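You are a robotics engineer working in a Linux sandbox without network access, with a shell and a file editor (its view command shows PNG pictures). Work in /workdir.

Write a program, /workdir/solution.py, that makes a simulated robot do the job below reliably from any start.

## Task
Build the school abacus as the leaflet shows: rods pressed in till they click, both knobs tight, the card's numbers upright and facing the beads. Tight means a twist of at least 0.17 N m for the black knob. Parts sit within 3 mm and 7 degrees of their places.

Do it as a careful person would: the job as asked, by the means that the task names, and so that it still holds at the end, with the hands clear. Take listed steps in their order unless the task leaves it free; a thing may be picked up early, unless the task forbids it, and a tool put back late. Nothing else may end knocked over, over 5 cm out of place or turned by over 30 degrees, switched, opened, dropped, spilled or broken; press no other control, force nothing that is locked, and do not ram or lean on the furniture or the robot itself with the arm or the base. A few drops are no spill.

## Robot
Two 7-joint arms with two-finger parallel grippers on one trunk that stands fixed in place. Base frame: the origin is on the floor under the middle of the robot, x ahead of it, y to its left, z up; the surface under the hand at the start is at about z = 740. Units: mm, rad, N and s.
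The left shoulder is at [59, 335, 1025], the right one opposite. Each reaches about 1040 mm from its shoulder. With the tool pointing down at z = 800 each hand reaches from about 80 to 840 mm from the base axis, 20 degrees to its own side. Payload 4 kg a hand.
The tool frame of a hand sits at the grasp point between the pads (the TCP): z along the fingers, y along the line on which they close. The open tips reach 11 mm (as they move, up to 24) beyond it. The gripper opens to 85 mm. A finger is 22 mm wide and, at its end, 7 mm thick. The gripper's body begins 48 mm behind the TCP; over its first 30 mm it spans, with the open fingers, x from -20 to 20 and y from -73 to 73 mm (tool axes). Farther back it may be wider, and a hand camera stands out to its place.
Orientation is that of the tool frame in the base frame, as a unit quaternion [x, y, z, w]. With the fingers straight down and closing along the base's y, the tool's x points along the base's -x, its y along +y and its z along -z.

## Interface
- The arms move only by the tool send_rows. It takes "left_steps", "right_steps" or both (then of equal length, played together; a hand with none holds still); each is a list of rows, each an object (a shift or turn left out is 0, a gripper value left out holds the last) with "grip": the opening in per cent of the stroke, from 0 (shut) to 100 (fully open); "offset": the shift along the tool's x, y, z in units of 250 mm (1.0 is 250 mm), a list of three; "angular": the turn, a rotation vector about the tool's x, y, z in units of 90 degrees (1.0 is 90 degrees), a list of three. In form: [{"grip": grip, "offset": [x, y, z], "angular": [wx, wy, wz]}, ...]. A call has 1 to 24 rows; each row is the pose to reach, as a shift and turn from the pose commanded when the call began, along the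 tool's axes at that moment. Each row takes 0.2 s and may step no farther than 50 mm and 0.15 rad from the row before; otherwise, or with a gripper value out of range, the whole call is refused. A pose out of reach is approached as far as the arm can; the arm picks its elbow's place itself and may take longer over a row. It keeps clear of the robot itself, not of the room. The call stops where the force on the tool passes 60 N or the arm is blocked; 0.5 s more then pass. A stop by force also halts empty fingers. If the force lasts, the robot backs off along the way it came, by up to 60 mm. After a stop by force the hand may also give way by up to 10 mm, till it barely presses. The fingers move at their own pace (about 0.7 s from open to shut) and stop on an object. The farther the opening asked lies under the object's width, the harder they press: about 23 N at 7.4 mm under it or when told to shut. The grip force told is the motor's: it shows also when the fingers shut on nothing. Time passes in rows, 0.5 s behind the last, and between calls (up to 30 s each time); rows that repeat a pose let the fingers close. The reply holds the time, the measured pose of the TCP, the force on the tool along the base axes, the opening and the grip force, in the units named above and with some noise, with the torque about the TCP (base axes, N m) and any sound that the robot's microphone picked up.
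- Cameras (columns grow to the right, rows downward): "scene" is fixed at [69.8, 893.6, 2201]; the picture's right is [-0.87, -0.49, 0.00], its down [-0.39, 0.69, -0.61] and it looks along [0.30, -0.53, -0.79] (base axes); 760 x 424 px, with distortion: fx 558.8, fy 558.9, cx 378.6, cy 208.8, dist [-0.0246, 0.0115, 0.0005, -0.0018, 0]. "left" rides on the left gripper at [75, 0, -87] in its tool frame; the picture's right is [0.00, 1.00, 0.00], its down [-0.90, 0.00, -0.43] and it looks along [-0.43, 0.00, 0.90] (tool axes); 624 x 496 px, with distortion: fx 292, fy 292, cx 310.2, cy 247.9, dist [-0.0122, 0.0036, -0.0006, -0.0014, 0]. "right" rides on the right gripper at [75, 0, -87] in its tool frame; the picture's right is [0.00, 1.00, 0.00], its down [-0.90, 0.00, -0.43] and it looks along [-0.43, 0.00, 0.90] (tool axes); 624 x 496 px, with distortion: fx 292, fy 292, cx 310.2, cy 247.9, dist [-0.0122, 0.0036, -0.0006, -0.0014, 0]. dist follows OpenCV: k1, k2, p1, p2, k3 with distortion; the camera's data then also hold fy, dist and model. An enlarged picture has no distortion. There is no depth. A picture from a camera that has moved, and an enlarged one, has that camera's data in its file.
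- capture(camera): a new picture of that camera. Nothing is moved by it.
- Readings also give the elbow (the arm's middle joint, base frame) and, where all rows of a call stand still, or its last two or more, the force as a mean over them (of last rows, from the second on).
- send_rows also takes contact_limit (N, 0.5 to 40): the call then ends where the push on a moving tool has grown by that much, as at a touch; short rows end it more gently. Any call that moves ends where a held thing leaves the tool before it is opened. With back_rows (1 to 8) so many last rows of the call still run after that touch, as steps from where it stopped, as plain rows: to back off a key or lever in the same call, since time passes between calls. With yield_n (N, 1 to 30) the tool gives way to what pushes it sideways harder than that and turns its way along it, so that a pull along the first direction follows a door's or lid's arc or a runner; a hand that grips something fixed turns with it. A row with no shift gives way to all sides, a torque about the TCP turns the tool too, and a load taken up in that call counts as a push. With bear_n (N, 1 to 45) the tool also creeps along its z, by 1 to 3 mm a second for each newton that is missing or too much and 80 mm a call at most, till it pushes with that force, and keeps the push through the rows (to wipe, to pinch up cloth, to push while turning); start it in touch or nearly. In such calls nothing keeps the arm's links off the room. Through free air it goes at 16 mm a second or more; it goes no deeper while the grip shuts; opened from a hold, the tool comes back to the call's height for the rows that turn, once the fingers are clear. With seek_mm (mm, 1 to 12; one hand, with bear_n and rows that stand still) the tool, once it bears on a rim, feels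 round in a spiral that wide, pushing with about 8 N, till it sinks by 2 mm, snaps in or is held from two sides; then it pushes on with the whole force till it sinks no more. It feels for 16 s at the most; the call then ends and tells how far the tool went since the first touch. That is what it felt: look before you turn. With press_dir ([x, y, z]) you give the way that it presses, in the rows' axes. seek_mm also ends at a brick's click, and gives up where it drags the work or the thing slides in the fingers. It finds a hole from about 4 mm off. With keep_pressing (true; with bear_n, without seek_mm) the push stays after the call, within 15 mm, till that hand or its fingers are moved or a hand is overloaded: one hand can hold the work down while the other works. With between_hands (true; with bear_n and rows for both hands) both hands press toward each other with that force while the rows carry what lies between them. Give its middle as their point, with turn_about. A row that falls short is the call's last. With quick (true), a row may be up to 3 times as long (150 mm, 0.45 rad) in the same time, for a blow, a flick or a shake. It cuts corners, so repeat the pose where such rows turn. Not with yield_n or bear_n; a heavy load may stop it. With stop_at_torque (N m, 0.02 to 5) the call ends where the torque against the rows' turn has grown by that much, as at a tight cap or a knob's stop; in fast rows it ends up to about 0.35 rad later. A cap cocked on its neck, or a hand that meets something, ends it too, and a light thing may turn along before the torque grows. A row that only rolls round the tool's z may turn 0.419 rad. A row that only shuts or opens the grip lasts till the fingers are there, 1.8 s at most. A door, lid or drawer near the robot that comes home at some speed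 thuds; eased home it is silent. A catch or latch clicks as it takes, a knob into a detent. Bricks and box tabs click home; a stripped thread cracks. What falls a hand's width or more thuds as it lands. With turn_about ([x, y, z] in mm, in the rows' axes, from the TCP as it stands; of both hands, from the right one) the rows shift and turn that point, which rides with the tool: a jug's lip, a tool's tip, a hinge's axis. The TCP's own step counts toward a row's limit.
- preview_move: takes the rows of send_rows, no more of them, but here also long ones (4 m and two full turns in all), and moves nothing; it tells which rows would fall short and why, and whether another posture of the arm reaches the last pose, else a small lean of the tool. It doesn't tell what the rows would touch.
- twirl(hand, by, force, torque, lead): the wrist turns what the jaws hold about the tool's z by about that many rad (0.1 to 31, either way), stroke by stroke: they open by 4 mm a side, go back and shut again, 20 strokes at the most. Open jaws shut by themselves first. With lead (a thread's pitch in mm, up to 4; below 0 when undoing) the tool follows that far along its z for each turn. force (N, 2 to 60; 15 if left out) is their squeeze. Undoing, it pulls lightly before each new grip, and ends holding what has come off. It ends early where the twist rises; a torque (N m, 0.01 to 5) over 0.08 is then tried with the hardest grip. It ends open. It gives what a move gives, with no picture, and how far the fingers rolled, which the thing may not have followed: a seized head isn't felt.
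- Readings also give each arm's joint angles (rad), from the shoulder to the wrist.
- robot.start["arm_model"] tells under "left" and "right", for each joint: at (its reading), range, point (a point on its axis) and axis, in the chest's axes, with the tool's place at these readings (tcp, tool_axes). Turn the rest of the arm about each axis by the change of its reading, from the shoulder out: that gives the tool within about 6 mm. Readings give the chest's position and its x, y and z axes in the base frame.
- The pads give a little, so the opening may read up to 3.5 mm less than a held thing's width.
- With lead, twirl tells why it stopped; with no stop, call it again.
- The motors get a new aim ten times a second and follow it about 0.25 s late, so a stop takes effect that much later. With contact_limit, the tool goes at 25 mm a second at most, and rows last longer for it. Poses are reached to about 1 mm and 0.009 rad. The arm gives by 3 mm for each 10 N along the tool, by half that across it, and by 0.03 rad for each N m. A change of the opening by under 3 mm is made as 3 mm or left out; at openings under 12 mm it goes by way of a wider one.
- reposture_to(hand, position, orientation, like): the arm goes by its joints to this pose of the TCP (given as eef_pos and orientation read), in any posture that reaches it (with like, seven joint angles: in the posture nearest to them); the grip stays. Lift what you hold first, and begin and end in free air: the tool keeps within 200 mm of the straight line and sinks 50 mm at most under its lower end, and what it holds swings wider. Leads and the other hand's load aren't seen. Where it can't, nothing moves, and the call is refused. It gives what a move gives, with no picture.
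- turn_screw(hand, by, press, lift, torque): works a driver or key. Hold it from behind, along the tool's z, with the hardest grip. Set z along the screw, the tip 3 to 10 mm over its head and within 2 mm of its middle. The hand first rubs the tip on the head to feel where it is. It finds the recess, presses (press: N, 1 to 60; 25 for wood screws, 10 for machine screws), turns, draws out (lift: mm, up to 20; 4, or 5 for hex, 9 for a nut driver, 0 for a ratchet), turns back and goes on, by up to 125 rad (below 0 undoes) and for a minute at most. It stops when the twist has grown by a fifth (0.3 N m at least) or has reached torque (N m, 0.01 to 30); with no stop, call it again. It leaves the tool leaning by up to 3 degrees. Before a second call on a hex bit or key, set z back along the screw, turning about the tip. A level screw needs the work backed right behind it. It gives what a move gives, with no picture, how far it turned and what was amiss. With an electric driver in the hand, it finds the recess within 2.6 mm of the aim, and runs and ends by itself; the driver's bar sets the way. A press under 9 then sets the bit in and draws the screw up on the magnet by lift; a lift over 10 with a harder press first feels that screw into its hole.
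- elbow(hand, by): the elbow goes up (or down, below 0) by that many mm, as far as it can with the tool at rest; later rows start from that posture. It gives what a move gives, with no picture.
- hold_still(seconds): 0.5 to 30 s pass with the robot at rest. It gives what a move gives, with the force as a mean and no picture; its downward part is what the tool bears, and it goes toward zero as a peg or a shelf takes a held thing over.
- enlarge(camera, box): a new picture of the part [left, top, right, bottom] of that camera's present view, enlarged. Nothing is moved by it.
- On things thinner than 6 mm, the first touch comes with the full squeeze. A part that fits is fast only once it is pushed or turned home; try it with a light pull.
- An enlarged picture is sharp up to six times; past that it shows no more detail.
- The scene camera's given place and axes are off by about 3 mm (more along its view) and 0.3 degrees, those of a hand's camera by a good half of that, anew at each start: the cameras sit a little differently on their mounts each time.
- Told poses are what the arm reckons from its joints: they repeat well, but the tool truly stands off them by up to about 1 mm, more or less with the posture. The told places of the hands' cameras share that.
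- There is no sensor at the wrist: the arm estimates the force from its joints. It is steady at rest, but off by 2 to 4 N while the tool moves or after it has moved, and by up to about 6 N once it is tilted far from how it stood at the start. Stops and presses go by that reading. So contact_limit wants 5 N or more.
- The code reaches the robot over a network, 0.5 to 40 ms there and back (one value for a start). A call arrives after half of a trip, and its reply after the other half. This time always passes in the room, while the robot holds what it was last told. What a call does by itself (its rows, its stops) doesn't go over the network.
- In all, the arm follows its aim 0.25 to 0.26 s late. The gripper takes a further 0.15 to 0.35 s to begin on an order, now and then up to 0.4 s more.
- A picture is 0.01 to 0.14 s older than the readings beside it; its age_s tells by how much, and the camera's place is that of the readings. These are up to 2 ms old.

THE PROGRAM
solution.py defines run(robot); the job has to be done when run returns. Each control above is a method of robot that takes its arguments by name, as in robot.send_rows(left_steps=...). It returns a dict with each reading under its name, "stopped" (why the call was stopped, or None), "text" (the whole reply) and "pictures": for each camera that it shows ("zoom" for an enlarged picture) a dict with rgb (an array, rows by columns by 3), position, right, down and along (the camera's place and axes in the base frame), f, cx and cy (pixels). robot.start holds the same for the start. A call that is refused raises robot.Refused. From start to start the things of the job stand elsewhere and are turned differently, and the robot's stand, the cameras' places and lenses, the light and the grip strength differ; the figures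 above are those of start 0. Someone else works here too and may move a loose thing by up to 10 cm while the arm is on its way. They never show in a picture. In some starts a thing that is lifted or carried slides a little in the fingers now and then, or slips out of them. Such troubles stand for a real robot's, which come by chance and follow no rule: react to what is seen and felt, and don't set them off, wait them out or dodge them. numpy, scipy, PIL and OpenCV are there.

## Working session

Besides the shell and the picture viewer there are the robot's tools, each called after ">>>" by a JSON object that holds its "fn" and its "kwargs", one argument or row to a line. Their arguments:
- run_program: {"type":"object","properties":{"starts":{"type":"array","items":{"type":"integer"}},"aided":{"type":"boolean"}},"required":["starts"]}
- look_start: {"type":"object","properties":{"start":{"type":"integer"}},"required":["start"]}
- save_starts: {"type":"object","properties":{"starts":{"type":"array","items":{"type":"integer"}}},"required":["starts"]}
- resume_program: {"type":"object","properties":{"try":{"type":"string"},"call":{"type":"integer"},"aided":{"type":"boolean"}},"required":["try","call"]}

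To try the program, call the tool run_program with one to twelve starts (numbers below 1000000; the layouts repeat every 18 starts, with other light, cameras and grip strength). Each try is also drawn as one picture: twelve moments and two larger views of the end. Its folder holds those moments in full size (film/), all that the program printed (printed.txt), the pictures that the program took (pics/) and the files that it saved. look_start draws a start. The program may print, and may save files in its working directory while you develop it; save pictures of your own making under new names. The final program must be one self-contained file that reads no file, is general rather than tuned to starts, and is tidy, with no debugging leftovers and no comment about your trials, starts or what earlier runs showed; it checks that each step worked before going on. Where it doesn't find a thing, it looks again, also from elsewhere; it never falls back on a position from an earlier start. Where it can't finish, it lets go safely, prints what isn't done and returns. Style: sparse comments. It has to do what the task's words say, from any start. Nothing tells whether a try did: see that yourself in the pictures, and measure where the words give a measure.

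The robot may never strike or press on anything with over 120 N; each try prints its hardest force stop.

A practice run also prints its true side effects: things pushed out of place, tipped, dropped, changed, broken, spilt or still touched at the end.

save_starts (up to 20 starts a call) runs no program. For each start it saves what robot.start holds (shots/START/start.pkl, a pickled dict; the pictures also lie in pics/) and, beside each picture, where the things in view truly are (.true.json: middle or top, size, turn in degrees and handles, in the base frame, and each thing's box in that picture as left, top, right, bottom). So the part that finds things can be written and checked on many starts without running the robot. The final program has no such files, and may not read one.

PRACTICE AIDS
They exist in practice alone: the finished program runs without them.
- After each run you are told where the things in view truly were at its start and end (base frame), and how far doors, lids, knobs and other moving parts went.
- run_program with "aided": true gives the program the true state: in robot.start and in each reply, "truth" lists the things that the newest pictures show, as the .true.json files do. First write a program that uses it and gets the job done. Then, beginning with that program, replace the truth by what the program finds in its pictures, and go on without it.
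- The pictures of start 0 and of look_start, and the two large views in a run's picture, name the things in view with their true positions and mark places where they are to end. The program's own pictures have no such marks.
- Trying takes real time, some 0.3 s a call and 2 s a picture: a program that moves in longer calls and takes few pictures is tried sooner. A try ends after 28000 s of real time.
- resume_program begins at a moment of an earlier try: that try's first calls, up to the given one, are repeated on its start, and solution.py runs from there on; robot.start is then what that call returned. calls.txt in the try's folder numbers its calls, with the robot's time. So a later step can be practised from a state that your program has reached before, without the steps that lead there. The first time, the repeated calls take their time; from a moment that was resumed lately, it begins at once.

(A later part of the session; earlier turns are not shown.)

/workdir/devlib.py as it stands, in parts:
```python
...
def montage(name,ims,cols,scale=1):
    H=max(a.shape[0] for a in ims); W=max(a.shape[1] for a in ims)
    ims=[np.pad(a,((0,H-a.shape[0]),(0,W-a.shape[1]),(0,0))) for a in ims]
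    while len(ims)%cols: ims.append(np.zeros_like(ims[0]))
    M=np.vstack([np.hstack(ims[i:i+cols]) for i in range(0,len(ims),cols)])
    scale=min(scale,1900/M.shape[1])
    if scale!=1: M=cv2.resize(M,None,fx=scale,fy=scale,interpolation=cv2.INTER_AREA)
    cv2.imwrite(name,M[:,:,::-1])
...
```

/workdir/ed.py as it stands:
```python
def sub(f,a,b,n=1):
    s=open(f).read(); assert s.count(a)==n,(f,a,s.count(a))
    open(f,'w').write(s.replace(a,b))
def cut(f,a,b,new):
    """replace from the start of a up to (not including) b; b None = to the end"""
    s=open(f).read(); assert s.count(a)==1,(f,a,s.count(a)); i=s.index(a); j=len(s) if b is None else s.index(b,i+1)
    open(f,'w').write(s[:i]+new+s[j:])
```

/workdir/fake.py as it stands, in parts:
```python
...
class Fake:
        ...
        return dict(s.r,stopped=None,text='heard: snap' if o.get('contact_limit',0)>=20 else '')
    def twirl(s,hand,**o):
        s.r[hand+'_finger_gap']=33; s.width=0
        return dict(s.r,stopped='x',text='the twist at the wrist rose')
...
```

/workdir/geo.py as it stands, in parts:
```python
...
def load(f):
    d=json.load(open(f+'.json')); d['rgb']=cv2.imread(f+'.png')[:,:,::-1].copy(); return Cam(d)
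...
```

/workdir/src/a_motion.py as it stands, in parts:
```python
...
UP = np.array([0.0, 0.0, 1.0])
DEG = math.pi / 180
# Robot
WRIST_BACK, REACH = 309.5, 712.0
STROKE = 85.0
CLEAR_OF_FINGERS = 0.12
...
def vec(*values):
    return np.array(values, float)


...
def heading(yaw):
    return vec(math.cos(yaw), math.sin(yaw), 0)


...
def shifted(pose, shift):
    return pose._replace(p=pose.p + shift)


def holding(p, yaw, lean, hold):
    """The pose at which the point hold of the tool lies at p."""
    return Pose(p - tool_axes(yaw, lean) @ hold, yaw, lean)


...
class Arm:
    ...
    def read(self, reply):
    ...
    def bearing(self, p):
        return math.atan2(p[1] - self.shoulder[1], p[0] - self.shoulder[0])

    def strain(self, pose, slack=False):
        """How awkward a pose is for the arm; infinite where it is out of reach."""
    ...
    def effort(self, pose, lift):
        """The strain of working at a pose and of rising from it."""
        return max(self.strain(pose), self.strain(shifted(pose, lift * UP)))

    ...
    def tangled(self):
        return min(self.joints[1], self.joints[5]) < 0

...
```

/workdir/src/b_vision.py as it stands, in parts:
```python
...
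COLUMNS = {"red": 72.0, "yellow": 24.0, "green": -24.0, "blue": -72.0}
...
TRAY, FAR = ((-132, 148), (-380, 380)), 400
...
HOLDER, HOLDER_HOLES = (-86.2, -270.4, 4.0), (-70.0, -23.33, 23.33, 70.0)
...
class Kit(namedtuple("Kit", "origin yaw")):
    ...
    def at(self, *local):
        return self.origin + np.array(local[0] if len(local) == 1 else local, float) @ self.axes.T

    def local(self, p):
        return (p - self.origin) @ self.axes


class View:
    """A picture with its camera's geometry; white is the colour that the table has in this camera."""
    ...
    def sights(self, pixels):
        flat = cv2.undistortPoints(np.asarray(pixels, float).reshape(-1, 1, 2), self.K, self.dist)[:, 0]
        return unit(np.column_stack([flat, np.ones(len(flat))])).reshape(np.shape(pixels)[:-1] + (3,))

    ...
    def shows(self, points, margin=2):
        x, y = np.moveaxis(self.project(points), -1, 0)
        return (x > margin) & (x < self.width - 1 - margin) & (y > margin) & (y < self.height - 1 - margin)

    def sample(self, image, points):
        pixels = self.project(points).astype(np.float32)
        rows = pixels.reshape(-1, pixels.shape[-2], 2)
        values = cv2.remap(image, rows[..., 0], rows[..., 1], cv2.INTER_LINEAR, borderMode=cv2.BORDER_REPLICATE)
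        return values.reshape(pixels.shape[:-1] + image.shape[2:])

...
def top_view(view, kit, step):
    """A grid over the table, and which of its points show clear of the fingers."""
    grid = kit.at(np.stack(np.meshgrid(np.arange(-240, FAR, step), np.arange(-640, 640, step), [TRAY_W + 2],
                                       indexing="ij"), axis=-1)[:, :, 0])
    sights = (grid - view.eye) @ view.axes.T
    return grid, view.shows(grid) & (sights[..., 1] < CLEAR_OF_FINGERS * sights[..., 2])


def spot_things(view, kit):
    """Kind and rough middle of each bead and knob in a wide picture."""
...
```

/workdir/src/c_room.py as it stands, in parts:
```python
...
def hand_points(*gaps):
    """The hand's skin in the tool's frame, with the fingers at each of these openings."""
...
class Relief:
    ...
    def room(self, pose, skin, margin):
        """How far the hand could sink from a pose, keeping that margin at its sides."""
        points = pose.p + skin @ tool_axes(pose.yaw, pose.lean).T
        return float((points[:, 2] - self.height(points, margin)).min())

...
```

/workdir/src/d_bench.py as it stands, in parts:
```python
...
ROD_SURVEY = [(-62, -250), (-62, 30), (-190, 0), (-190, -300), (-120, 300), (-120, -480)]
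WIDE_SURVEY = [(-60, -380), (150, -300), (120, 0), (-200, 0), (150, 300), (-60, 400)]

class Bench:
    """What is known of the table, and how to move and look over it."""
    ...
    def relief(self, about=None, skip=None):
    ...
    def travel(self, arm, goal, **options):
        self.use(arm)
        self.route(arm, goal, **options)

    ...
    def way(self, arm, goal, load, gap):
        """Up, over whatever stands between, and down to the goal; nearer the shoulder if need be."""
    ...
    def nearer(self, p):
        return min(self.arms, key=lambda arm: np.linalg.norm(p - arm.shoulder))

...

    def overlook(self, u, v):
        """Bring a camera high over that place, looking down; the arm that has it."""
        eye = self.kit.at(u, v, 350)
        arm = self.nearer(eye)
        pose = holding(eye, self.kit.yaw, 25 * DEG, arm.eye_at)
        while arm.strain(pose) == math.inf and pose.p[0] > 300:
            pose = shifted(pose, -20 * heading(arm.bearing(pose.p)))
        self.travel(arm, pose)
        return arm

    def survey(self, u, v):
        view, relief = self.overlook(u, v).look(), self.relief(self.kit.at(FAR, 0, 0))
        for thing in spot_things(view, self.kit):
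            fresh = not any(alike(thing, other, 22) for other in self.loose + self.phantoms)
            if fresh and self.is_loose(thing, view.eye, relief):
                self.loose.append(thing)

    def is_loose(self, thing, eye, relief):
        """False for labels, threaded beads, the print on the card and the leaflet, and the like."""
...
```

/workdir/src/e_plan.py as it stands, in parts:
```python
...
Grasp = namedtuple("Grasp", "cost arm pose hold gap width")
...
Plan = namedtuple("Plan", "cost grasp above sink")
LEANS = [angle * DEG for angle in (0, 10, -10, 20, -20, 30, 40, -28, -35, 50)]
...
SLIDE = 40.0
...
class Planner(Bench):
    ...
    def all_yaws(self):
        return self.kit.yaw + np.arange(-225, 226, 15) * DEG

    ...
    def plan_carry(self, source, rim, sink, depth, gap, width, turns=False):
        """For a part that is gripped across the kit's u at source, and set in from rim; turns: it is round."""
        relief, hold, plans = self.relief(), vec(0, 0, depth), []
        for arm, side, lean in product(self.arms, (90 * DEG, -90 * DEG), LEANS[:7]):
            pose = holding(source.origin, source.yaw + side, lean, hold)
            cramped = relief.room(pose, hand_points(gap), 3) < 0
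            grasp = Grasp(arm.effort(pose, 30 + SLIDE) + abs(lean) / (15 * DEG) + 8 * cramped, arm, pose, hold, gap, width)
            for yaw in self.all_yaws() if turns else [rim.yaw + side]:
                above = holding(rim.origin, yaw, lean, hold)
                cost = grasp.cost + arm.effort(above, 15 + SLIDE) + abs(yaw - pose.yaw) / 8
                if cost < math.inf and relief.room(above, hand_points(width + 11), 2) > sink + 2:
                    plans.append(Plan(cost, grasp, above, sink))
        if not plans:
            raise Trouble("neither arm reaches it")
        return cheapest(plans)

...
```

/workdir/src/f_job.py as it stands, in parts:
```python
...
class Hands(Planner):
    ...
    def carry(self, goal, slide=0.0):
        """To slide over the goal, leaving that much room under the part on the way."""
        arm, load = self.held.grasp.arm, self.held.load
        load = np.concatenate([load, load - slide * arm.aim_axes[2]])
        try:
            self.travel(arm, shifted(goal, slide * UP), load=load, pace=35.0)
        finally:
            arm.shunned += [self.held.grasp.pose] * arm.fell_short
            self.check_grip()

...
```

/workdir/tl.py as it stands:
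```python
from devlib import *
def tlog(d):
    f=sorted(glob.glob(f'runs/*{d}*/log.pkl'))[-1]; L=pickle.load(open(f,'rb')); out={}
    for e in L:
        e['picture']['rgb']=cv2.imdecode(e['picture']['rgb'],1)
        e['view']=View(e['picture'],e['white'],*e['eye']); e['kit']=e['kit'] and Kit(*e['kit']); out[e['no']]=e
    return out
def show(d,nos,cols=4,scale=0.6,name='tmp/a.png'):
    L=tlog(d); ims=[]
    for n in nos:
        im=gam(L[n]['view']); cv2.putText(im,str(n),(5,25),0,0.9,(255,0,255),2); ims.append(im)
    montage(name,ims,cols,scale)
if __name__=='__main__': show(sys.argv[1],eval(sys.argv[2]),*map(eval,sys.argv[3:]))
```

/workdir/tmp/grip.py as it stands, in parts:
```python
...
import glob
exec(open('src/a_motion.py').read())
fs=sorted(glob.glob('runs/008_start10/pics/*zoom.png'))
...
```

```bash
cd /workdir && python - <<'E'
from ed import *
f='src/d_bench.py'
cut(f,"    def overlook(self","    def survey(self",'''    def overlook(self, u, v):
        """Aim a camera at that place from high above; the arm that has it."""
        place = self.kit.at(u, v, 0)
        # Close to the trunk the hand stays farther out, or the elbow would swing over the shoulder.
        back = np.interp(place[0], [380, 500], [18, 0]) * DEG
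        eye, arm = self.kit.at(u + 350 * math.tan(back), v, 350), self.nearer(place)
        pose = holding(eye, self.kit.yaw, 25 * DEG - back, arm.eye_at)
        while arm.strain(pose) == math.inf and pose.p[0] > 300:
            pose = shifted(pose, -20 * heading(arm.bearing(pose.p)))
        self.travel(arm, pose)
        return arm

''')
sub(f,"WIDE_SURVEY = [(-60, -380), (150, -300), (120, 0), (-200, 0), (150, 300), (-60, 400)]",
"WIDE_SURVEY = [(-60, -380), (150, -300), (120, 0), (-200, 0), (150, 300), (-60, 400), (-270, 250), (-270, -250)]")
f='src/b_vision.py'
sub(f,"np.arange(-240, FAR, step)","np.arange(-320, FAR, step)")
sub(f,"return grid, view.shows(grid) & (sights[..., 1] < CLEAR_OF_FINGERS * sights[..., 2])",
"return grid, view.shows(grid) & (sights[..., 1] < CLEAR_OF_FINGERS * sights[..., 2]) & (grid[..., 0] > TRUNK)")
f='src/a_motion.py'
sub(f,"WRIST_BACK, REACH = 309.5, 712.0","WRIST_BACK, REACH, TRUNK = 309.5, 712.0, 280.0")
sub(f,"        return min(self.joints[1], self.joints[5]) < 0","        return self.joints[1] < -0.45 or self.joints[5] < 0")
E
cat > t_edge.py <<'E'
from devlib import *
ims=[]
for i in range(18):
    s=pickle.load(open(f'shots/{i}/start.pkl','rb')); p=s['pictures']['scene']; v=View(p,np.array([200.,200,200]))
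    g=np.stack(np.meshgrid(np.arange(1150,150,-4.),np.arange(800,-800,-4.),[740.],indexing='ij'),-1)[:,:,0]
    im=np.clip(v.sample(v.rgb,g)*200,0,255).astype(np.uint8).copy(); im=(255*(im/im.max())**0.6).astype(np.uint8)
    for x in (280,340): cv2.line(im,(0,(1150-x)//4),(400,(1150-x)//4),(255,0,0),1)
    ims.append(im)
montage('tmp/a.png',ims,5,0.9)
E
python t_edge.py
```

```text
(no output)
```

View /workdir/tmp/a.png

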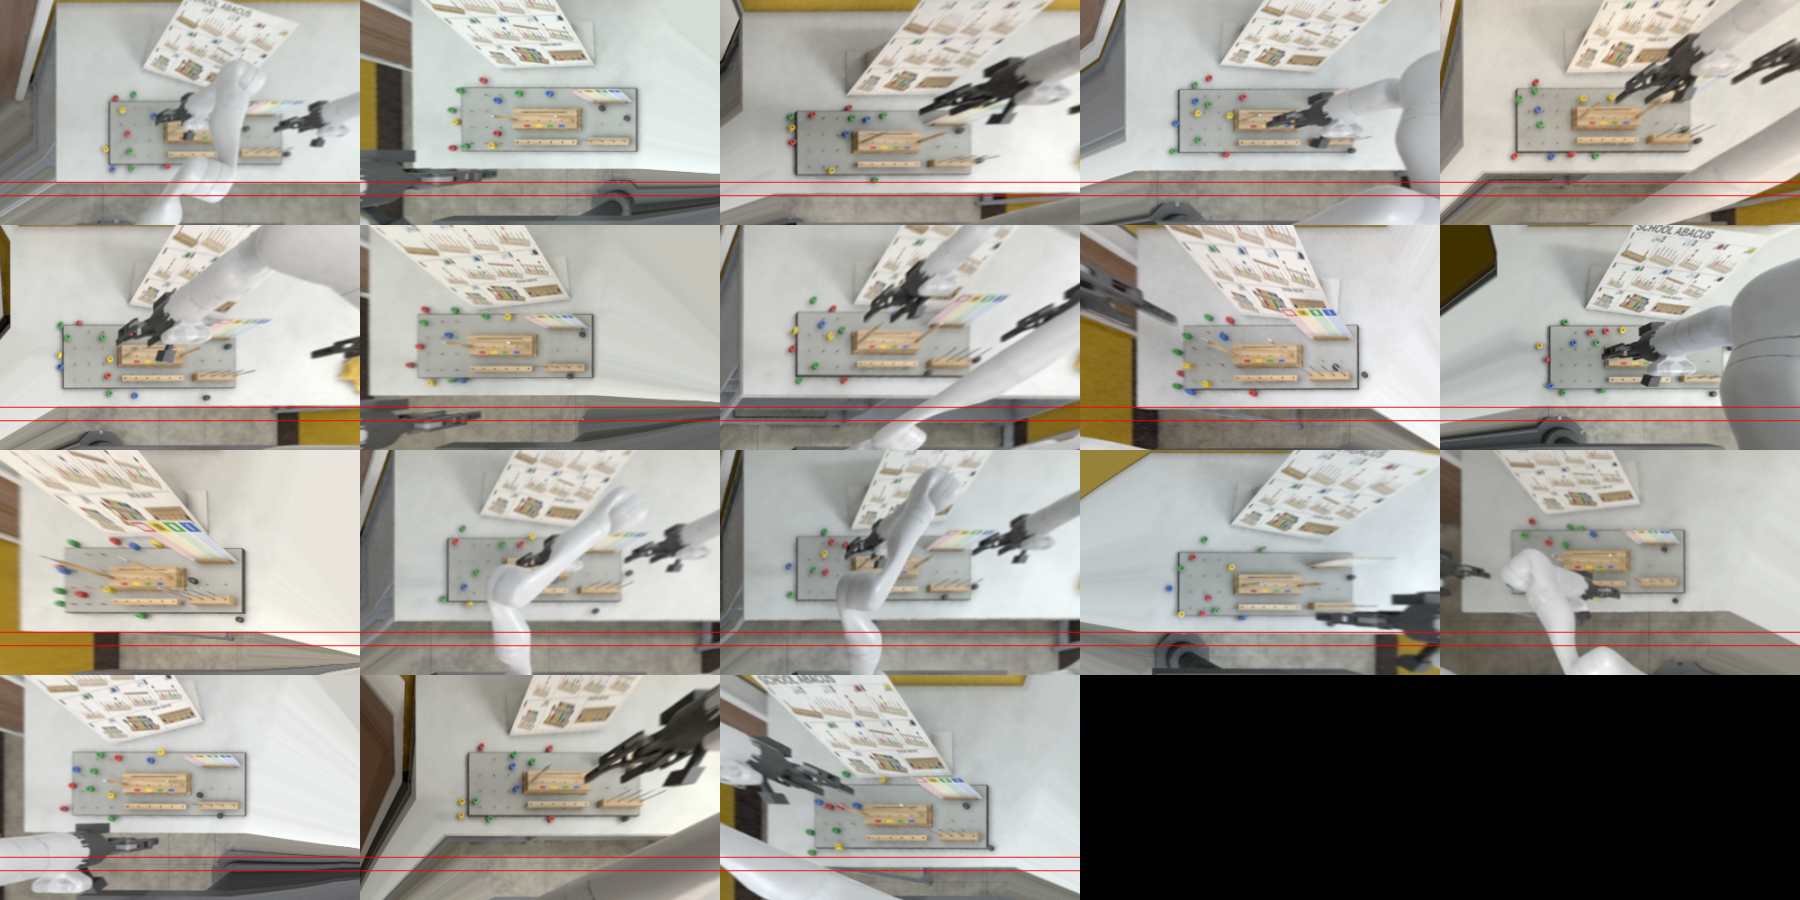

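```bash
cd /workdir && python - <<'E'
from ed import *
sub('src/d_bench.py',", (-270, 250), (-270, -250)]","]")
f='src/b_vision.py'
sub(f,"np.arange(-320, FAR, step)","np.arange(-240, FAR, step)")
sub(f," & (grid[..., 0] > TRUNK)","")
sub('src/a_motion.py',"WRIST_BACK, REACH, TRUNK = 309.5, 712.0, 280.0","WRIST_BACK, REACH = 309.5, 712.0")
E
cat > t_loose.py <<'E'
from tl import *
import collections
bad=collections.Counter(); miss=0; tot=0
for d in sorted(glob.glob('runs/02*_start*/log.pkl')):
    name=d.split('/')[1]; seen=set()
    for e in pickle.load(open(d,'rb')):
        if not e['kit'] or e['picture']['f']>300 or abs(e['picture']['position'][2]-1124)>15 or e['no']<19: continue
        kit=Kit(*e['kit']); key=tuple((kit.local(np.array(e['picture']['position']))[:2]/30).round())
        if key in seen: continue
        seen.add(key); e['picture']['rgb']=cv2.imdecode(e['picture']['rgb'],1); v=View(e['picture'],e['white'],*e['eye'])
        b=Bench.__new__(Bench); b.kit=kit; b.loose=[]; b.rods=set(); b.spare_rods=HOLDER_HOLES; b.stacks=dict.fromkeys(COLUMNS,0); b.rail_on=False; b.card='at rest'; b.knobs=set()
        for t in e['truth'] or []:
            for c in COLUMNS:
                if c in t['name'] and np.linalg.norm((kit.at(0,COLUMNS[c],0)-t['centre'])[:2])<5: b.stacks[c]+=1
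        R=b.relief(kit.at(FAR,0,0))
        for t in spot_things(v,kit):
            real=any(t.kind in x['name'] and np.linalg.norm((t.p-x['centre'])[:2])<18 and x['centre'][2]<775 for x in e['truth'] or [])
            ok=b.is_loose(t,v.eye,R); u=kit.local(t.p)[:2].round()
            if real: tot+=1
            if real and not ok: print('missed',name,e['no'],t.kind,u)
            if ok and not real and (t.kind!='knob' or u[0]>80 or u[1]>-140): print('phantom',name,e['no'],t.kind,u)
print(tot)
E
python t_loose.py
```

```text
358
```

```bash
cd /workdir && nproc; (OMP_NUM_THREADS=1 timeout 560 python fake.py "[0,2,4,6,10]" 1 > tmp/f1.txt 2>&1 &); OMP_NUM_THREADS=1 timeout 560 python fake.py "[13,15,16,3,17]" 1 > tmp/f2.txt 2>&1; cat tmp/f1.txt tmp/f2.txt | cut -c1-600
```

```text
2
0 [552. -60.] sim 604 cpu 119 calls 313 r0 r0 r0 r0 l0 [red [-141  125] tilt 51 down 0 c5.4 6s] r50(4) r0 [red [161 353] tilt 34 down 50 c4.1 6s] l30 l0 l0 l0 l0 l0 l0 l0 l0 l0 l0 r0 [knob [  28 -315] tilt 0 down -10 c1.5 5s] r-10 l0 r0(8)
2 [502.  90.] sim 597 cpu 105 calls 314 l0 l0 l0 r0 l0 l0 l0 l0 l10(7) l0 l0 l0 l0 l0 l0 l0 [knob [-154 -364] tilt 180 down -35 c11.8 7s] l50 [knob [-100   90] tilt 90 down -35 c4.5 4s] l50 l0 [knob [ -32 -404] tilt 0 down 0 c0.4 3s] r0 l0 r0(8)
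4 [602.  90.] sim 572 cpu 91 calls 298 l0 l10 r10 r0 l0 [red [-146  143] tilt 90 down 50 c8.4 5s] l0(3) l0 l20 l0 l0 l0 l0 l0 l0 l0 l0 l0 r0 [knob [  22 -204] tilt 0 down 0 c0.4 5s] r0 l0 r20(9)
6 [602. 140.] sim 620 cpu 99 calls 331 l0 l0 l10 r10 l0 l0 l20 l0 l10 l0 l0 l20 [green [-144  227] tilt 90 down 50 c7.3 3s] l0(3) l0 l0 [blue [-143  185] tilt 45 down -35 c4.5 3s] l0(3) l0 l0 [knob [-174 -200] tilt 180 down -35 c11.6 4s] l50 [knob [-100  -10] tilt 90 down -35 c4.3 3s] l50 l0 [knob [  45 -213] tilt 0 down 20 c2.9 5s] l20 l0 r30(10)
13 [552. -10.] sim 603 cpu 99 calls 321 r0 r0 r0 r0 l0 l0 l0 l0 l0 l0 l0 l0(3) [green [163  16] tilt 90 down 20 c10.5 3s] l20 [green [90 20] tilt 90 down -35 c4.0 3s] l40 l0 l0 [blue [-141  102] tilt 47 down 0 c5.0 6s] l40(3) l0 l0 r0 [knob [  36 -250] tilt 0 down -10 c2.0 4s] r-10 l0 r0(8)
15 [652.  90.] sim 602 cpu 98 calls 323 l10 l20 r10 r10 l0 l0 l10 l0 l20(3) l0 l0 [green [-146  207] tilt 31 down -20 c2.8 4s] l0 l0 l10 l0 l10 l0 [knob [ -23 -424] tilt 180 down -35 c11.3 3s] r50 [knob [-100 -130] tilt 90 down -35 c3.2 3s] r50 r0 [knob [ -69 -404] tilt 0 down 0 c0.4 3s] r0 l0 r40(12)
standing the card in its slot: neither arm reaches it
standing the card in its slot: neither arm reaches it
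standing the card in its slot: neither arm reaches it
standing the card in its slot: neither arm reaches it
standing the card in its slot: neither arm reaches it
standing the card in its slot: neither arm reaches it
standing the card in its slot: neither arm reaches it
standing the card in its slot: neither arm reaches it
Not done: standing the card in its slot
16 [652. -60.] sim 533 cpu 131 calls 277 r10 r0 r0 r0 l0 l20 r30(3) l10 l10 l10 l20 l20 l10(3) r10(3) l20 r10 r0 [knob [-171 -359] tilt 0 down -10 c1.1 4s] r-10 l0
3 [602. -10.] sim 610 cpu 94 calls 314 r10 r0 r0 r0 l0 [red [-141  173] tilt 51 down 10 c5.7 9s] r50(4) r10 l20 l0 l0 l0 l0 l0 l20 l0 l0 r0 r0 [knob [ -26 -325] tilt 180 down -35 c11.4 2s] r50 [knob [-100 -100] tilt 90 down -35 c3.2 1s] r50 l0 r10(9)
17 [502. -10.] sim 574 cpu 55 calls 301 r0 r0 r0 r0 l0 l0 l0 l0 l0 l0 l0 l0 l0 l0 l0 l0 [knob [-106 -407] tilt 180 down -35 c11.9 3s] r50 [knob [-100 -130] tilt 90 down -35 c3.2 2s] r50 l0 r0 r0(8)
```

```bash
cd /workdir && python - <<'E'
from ed import *
f='src/e_plan.py'
cut(f,"        relief, hold, plans = self.relief(), vec(0, 0, depth), []","        if not plans:",'''        def effort(arm, pose, lift):
            return min(arm.effort(pose, lift + SLIDE), arm.effort(pose, lift) + 3)

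        relief, hold, plans = self.relief(), vec(0, 0, depth), []
        for arm, side, lean in product(self.arms, (90 * DEG, -90 * DEG), LEANS[:7]):
            pose = holding(source.origin, source.yaw + side, lean, hold)
            cramped = relief.room(pose, hand_points(gap), 3) < 0
            grasp = Grasp(effort(arm, pose, 30) + abs(lean) / (15 * DEG) + 8 * cramped, arm, pose, hold, gap, width)
            for yaw in self.all_yaws() if turns else [rim.yaw + side]:
                above = holding(rim.origin, yaw, lean, hold)
                cost = grasp.cost + effort(arm, above, 15) + abs(yaw - pose.yaw) / 8
                if cost < math.inf and relief.room(above, hand_points(width + 11), 2) > sink + 2:
                    plans.append(Plan(cost, grasp, above, sink))
''')
f='src/f_job.py'
sub(f,'''        """To slide over the goal, leaving that much room under the part on the way."""
        arm, load = self.held.grasp.arm, self.held.load
''','''        """To slide over the goal, leaving that much room under the part on the way, as far as the arm reaches."""
        arm, load = self.held.grasp.arm, self.held.load
        while slide and math.inf in [arm.strain(shifted(pose, (slide + 5) * UP)) for pose in (arm.aim, goal)]:
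            slide = max(0, slide - 10)
''')
E
(OMP_NUM_THREADS=1 timeout 570 python fake.py "[16,1,5,7,8]" 2 > tmp/f1.txt 2>&1 &); OMP_NUM_THREADS=1 timeout 570 python fake.py "[9,11,12,14,15]" 2 > tmp/f2.txt 2>&1; sleep 5; cat tmp/f1.txt tmp/f2.txt | cut -c1-500
```

```text
Traceback (most recent call last):
  File "/workdir/fake.py", line 100, in <module>
    for i in eval(sys.argv[1]): play(i,int(sys.argv[2]) if len(sys.argv)>2 else 0)
                                ~~~~^^^^^^^^^^^^^^^^^^^^^^^^^^^^^^^^^^^^^^^^^^^^^^
  File "/workdir/fake.py", line 96, in play
    try: run(robot)
         ~~~^^^^^^^
  File "/workdir/src/f_job.py", line 450, in run
    job.attempt(*steps[0])
    ~~~~~~~~~~~^^^^^^^^^^^
  File "/workdir/src/f_job.py", line 28, in attempt
    return step(*args)
  File "/workdir/src/f_job.py", line 232, in stand_rod
    plan = self.take_spare_rod(colour) if rod is None else self.take_lying_rod(rod, colour)
           ~~~~~~~~~~~~~~~~~~~^^^^^^^^
  File "/workdir/src/f_job.py", line 251, in take_spare_rod
    arm = self.ready(plan_of)
  File "/workdir/src/f_job.py", line 41, in ready
    self.orient(arm)
    ~~~~~~~~~~~^^^^^
  File "/workdir/src/d_bench.py", line 188, in orient
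    row = self.search(arm, self.labels(), find, "the base", frame=self.labels(8), near=190, tilt=18 * DEG)
  File "/workdir/src/d_bench.py", line 142, in search
    found = find(self.look_at(arm, spots, unlike=poses, **options))
                 ~~~~~~~~~~~~^^^^^^^^^^^^^^^^^^^^^^^^^^^^^^^^^^^^^
  File "/workdir/src/d_bench.py", line 135, in look_at
    self.travel(arm, pose)
    ~~~~~~~~~~~^^^^^^^^^^^
  File "/workdir/src/d_bench.py", line 55, in travel
    self.route(arm, goal, **options)
    ~~~~~~~~~~^^^^^^^^^^^^^^^^^^^^^^
  File "/workdir/src/d_bench.py", line 59, in route
    self.untangle(arm)
    ~~~~~~~~~~~~~^^^^^
  File "/workdir/src/d_bench.py", line 77, in untangle
    if arm.reposture(p):
       ~~~~~~~~~~~~~^^^
  File "/workdir/src/a_motion.py", line 232, in reposture
    self.read(self.robot.reposture_to(hand=self.side, position=p.tolist(), orientation=orientation.tolist(),
              ^^^^^^^^^^^^^^^^^^^^^^^
AttributeError: 'Fake' object has no attribute 'reposture_to'
```

```bash
cd /workdir && python - <<'E'
import pickle
for i in range(18):
    s=pickle.load(open(f'shots/{i}/start.pkl','rb')); print(i,s['left_joint angles'],s['right_joint angles'],s['left_eef_pos'])
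from ed import *
sub('fake.py',"    def twirl(s,hand,**o):","""    def reposture_to(s,hand,position,orientation,like):
        s.r[hand+'_eef_pos'],s.r[hand+'_orientation'],s.r[hand+'_joint angles']=position,orientation,like
        return dict(s.r,stopped=None,text='')
    def twirl(s,hand,**o):""")
E
pkill -f fake.py; (OMP_NUM_THREADS=1 timeout 570 python fake.py "[16,1,5,7,8]" 2 > tmp/f1.txt 2>&1 &); OMP_NUM_THREADS=1 timeout 570 python fake.py "[9,11,12,14,15]" 2 > tmp/f2.txt 2>&1; sleep 5; cat tmp/f1.txt tmp/f2.txt | cut -c1-500
```

```text
0 [-0.108, 0.419, -0.555, 1.428, 0.222, 1.356, 2.686] [-0.436, 0.541, -1.025, 1.557, 0.473, 1.309, 2.494] [500.0, 213.7, 1035.9]
1 [0.251, 0.37, -0.422, 1.335, 0.15, 1.468, 2.477] [-0.314, 0.262, -0.885, 1.489, 0.199, 1.487, 2.571] [448.7, 100.3, 1077.0]
2 [-0.129, 0.344, -0.433, 1.541, 0.147, 1.29, 2.819] [0.309, 0.394, -0.391, 1.288, 0.148, 1.485, 2.456] [481.9, 251.8, 1025.5]
3 [-0.105, 0.464, -0.639, 1.365, 0.274, 1.401, 2.611] [-0.408, 0.55, -1.114, 1.381, 0.49, 1.504, 2.468] [507.7, 193.9, 1041.9]
4 [-0.19, 0.337, -0.463, 1.62, 0.157, 1.222, 2.838] [0.169, 0.614, -0.534, 1.218, 0.304, 1.388, 2.466] [473.1, 267.0, 1006.6]
5 [0.646, 0.545, 1.257, 1.58, -0.522, 1.401, -2.485] [0.031, 0.372, -0.668, 1.456, 0.234, 1.391, 2.44] [492.3, 388.4, 1016.0]
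6 [-0.92, 0.607, -1.637, 1.511, 0.611, 1.656, 2.47] [0.674, 0.307, -0.101, 1.508, 0.03, 1.328, 2.363] [434.8, 325.7, 1095.4]
7 [0.621, 0.456, 1.04, 1.642, -0.407, 1.281, -2.649] [0.705, 0.318, -0.084, 1.452, 0.026, 1.372, 2.351] [487.1, 362.9, 998.5]
8 [0.028, 0.62, -0.721, 1.269, 0.4, 1.395, 2.419] [-0.447, 0.323, -1.098, 1.515, 0.286, 1.478, 2.484] [529.6, 120.7, 1007.9]
9 [-0.236, 0.499, -0.815, 1.428, 0.365, 1.368, 2.55] [2.244, -0.503, 1.391, 1.611, 0.494, 1.62, 2.292] [502.8, 205.7, 1026.0]
10 [0.403, 0.401, 0.749, 1.548, -0.279, 1.3, -2.763] [0.382, 0.473, -0.353, 1.401, 0.164, 1.299, 2.398] [501.8, 376.7, 1015.5]
11 [2.389, -0.82, 1.433, 1.611, 0.813, 1.644, 2.199] [0.005, 0.553, -0.618, 1.354, 0.319, 1.333, 2.515] [469.6, 273.9, 1034.4]
12 [-0.792, 0.785, -1.463, 1.443, 0.78, 1.585, 2.529] [0.155, 0.606, -0.545, 1.21, 0.304, 1.405, 2.471] [512.1, 361.8, 1026.3]
13 [0.201, 0.349, -0.45, 1.382, 0.15, 1.442, 2.494] [-0.311, 0.531, -0.956, 1.407, 0.431, 1.422, 2.499] [445.2, 114.5, 1072.5]
14 [0.585, 0.489, 1.002, 1.429, -0.41, 1.443, -2.728] [0.054, 0.326, -0.592, 1.398, 0.18, 1.47, 2.505] [520.8, 345.7, 1042.3]
15 [-0.534, 0.353, -0.925, 1.456, 0.281, 1.471, 2.751] [0.199, 0.419, -0.534, 1.403, 0.213, 1.377, 2.407] [463.6, 283.3, 1082.8]
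16 [0.131, 0.391, -0.579, 1.412, 0.213, 1.403, 2.429] [-0.578, 0.595, -1.312, 1.459, 0.574, 1.522, 2.424] [446.5, 108.4, 1054.3]
17 [-0.141, 0.351, -0.442, 1.571, 0.155, 1.257, 2.815] [-0.012, 0.349, -0.672, 1.497, 0.22, 1.368, 2.468] [480.4, 254.4, 1014.6]
16 [652. -60.] sim 600 cpu 94 calls 315 r10 r0 r0 r0 l0 l20 r30(3) l10 l10 l10 l20 l20 l10(3) r10(3) l20 r10 [knob [-106 -407] tilt 180 down -35 c11.6 2s] r50 [knob [-100  -10] tilt 90 down -35 c4.3 2s] r50 r0 [knob [ -37 -250] tilt 0 down 0 c1.5 3s] r0 l0 r10(13)
1 [602. -60.] sim 579 cpu 68 calls 300 r0 r0 r0 r0 l0 l0 l20 l0 l0 l0 l0 l10 l10 l10 r10 r0 [knob [-154 -364] tilt 180 down -35 c11.8 3s] r50 [knob [-100  -10] tilt 90 down -35 c4.4 2s] r50 r0 r0 r0(8)
5 [552. 140.] sim 682 cpu 89 calls 365 UNREACH[ 509.  275. 1016.  180.    0.] l0 l0 l0 r0 l0 l0 [red [156 307] tilt 58 down 50 c9.6 1s] l20(6) l0 l0 [yellow [ 14 395] tilt 90 down 50 c8.3 2s] l0(3) l0 l0 l0 l0 [green [146 390] tilt 45 down -35 c7.2 5s] l-10(5) l0 l0 [blue [-38 392] tilt 40 down 0 c3.8 2s] l40 l0 l0 [knob [-120 -346] tilt 180 down -35 c11.4 3s] l50 [knob [-100  -10] tilt 90 down -35 c4.3 3s] l50 l0 [knob [-174 -200] tilt 180 down -35 c11.5 4s] l50 [knob [-100  -10] tilt 90 down -
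7 [602.  90.] sim 628 cpu 64 calls 327 UNREACH[503. 242. 998. 180.   0.] l0 l0 r10 r0 l0 l0 l20 l0 [yellow [ 62 393] tilt 90 down 50 c8.4 3s] l0(3) l0 l0 l0 l0 l20 l0 l10 l0 [knob [  15 -229] tilt 180 down -35 c11.8 4s] l50 [knob [-100  -10] tilt 90 down -35 c4.4 2s] l50 r0 [knob [  38 -350] tilt 0 down 20 c2.2 3s] r20 l0 r20(9)
9 [552. -60.] sim 635 cpu 90 calls 327 r0 r0 r0 r0 l0 l0 [red [ -4 393] tilt 90 down 50 c8.3 3s] l0(3) r0 l0 l0 l0 l0 l0(3) [green [-140  151] tilt 63 down -10 c6.0 3s] l40(4) l0 l0 l0 r0 r0 [knob [-158 -394] tilt 180 down -35 c11.8 2s] r50 [knob [-100 -100] tilt 90 down -35 c3.2 2s] r50 l0 r0(8)
11 [602.  40.] sim 636 cpu 74 calls 337 l0 r10 r0 r0 l0 l0 l0 [yellow [-145  287] tilt 90 down 50 c7.3 3s] l0(3) l0 l10 l0 l0 l0 l20 l0 l0 l0 [knob [-111 -408] tilt 180 down -35 c11.9 3s] r50 [knob [-100 -130] tilt 90 down -35 c3.2 2s] r50 r0 [knob [  37 -191] tilt 180 down -35 c11.9 5s] r50 [knob [-100 -130] tilt 90 down -35 c3.2 2s] r50 l0 r20(9)
12 [602.  90.] sim 576 cpu 55 calls 299 l0 l10 r10 r0 l0 l0 l0 l0 l0 l0 l0 [green [-144  185] tilt 43 down -35 c4.6 3s] l0(3) l0 l20 l0 l0 l0 r0 [knob [  36 -250] tilt 0 down -10 c1.8 3s] r-10 l0 r20(9)
14 [652.  90.] sim 629 cpu 76 calls 337 UNREACH[ 503.  241. 1042.  180.    0.] l10 l10 r10 r10 l0 l0 l20 l0 [yellow [-148    2] tilt 90 down 50 c7.3 5s] r0(3) l10 l0 l10 l20(3) [green [156  72] tilt 53 down 50 c8.7 3s] l20(5) l10 l0 l10(3) l0 [knob [ -23 -424] tilt 180 down -35 c11.3 2s] r50 [knob [-100 -130] tilt 90 down -35 c3.2 2s] r50 r0 [knob [ -69 -404] tilt 0 down 0 c0.4 2s] r0 l0 r40(12)
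15 [652.  90.] sim 592 cpu 61 calls 310 l10 l20 r10 r10 l0 l0 l10 l0 l20(3) l0 l0 [green [-146  207] tilt 31 down -20 c3.7 4s] l0 l0 l10 l0 l10 l0 r0 [knob [-154 -151] tilt 180 down -35 c11.8 3s] l50 [knob [-100  -10] tilt 90 down -35 c4.3 2s] l50 l0 r40(12)
```

```bash
cd /workdir && pgrep -fa fake.py; grep -n "def tangled" -A2 src/a_motion.py; grep -n "def effort" src/*.py; cat src/*.py trace.py > solution.py && python -c "
import ast;ast.parse(open('solution.py').read());print('ok')" && grep -c "on purpose" solution.py; mkdir -p old/v23 && cp src/*.py old/v23/
```

```text
224:    def tangled(self):
225-        return self.joints[1] < -0.45 or self.joints[5] < 0
226-
src/a_motion.py:140:    def effort(self, pose, lift):
src/e_plan.py:170:        def effort(arm, pose, lift):
ok
0
```

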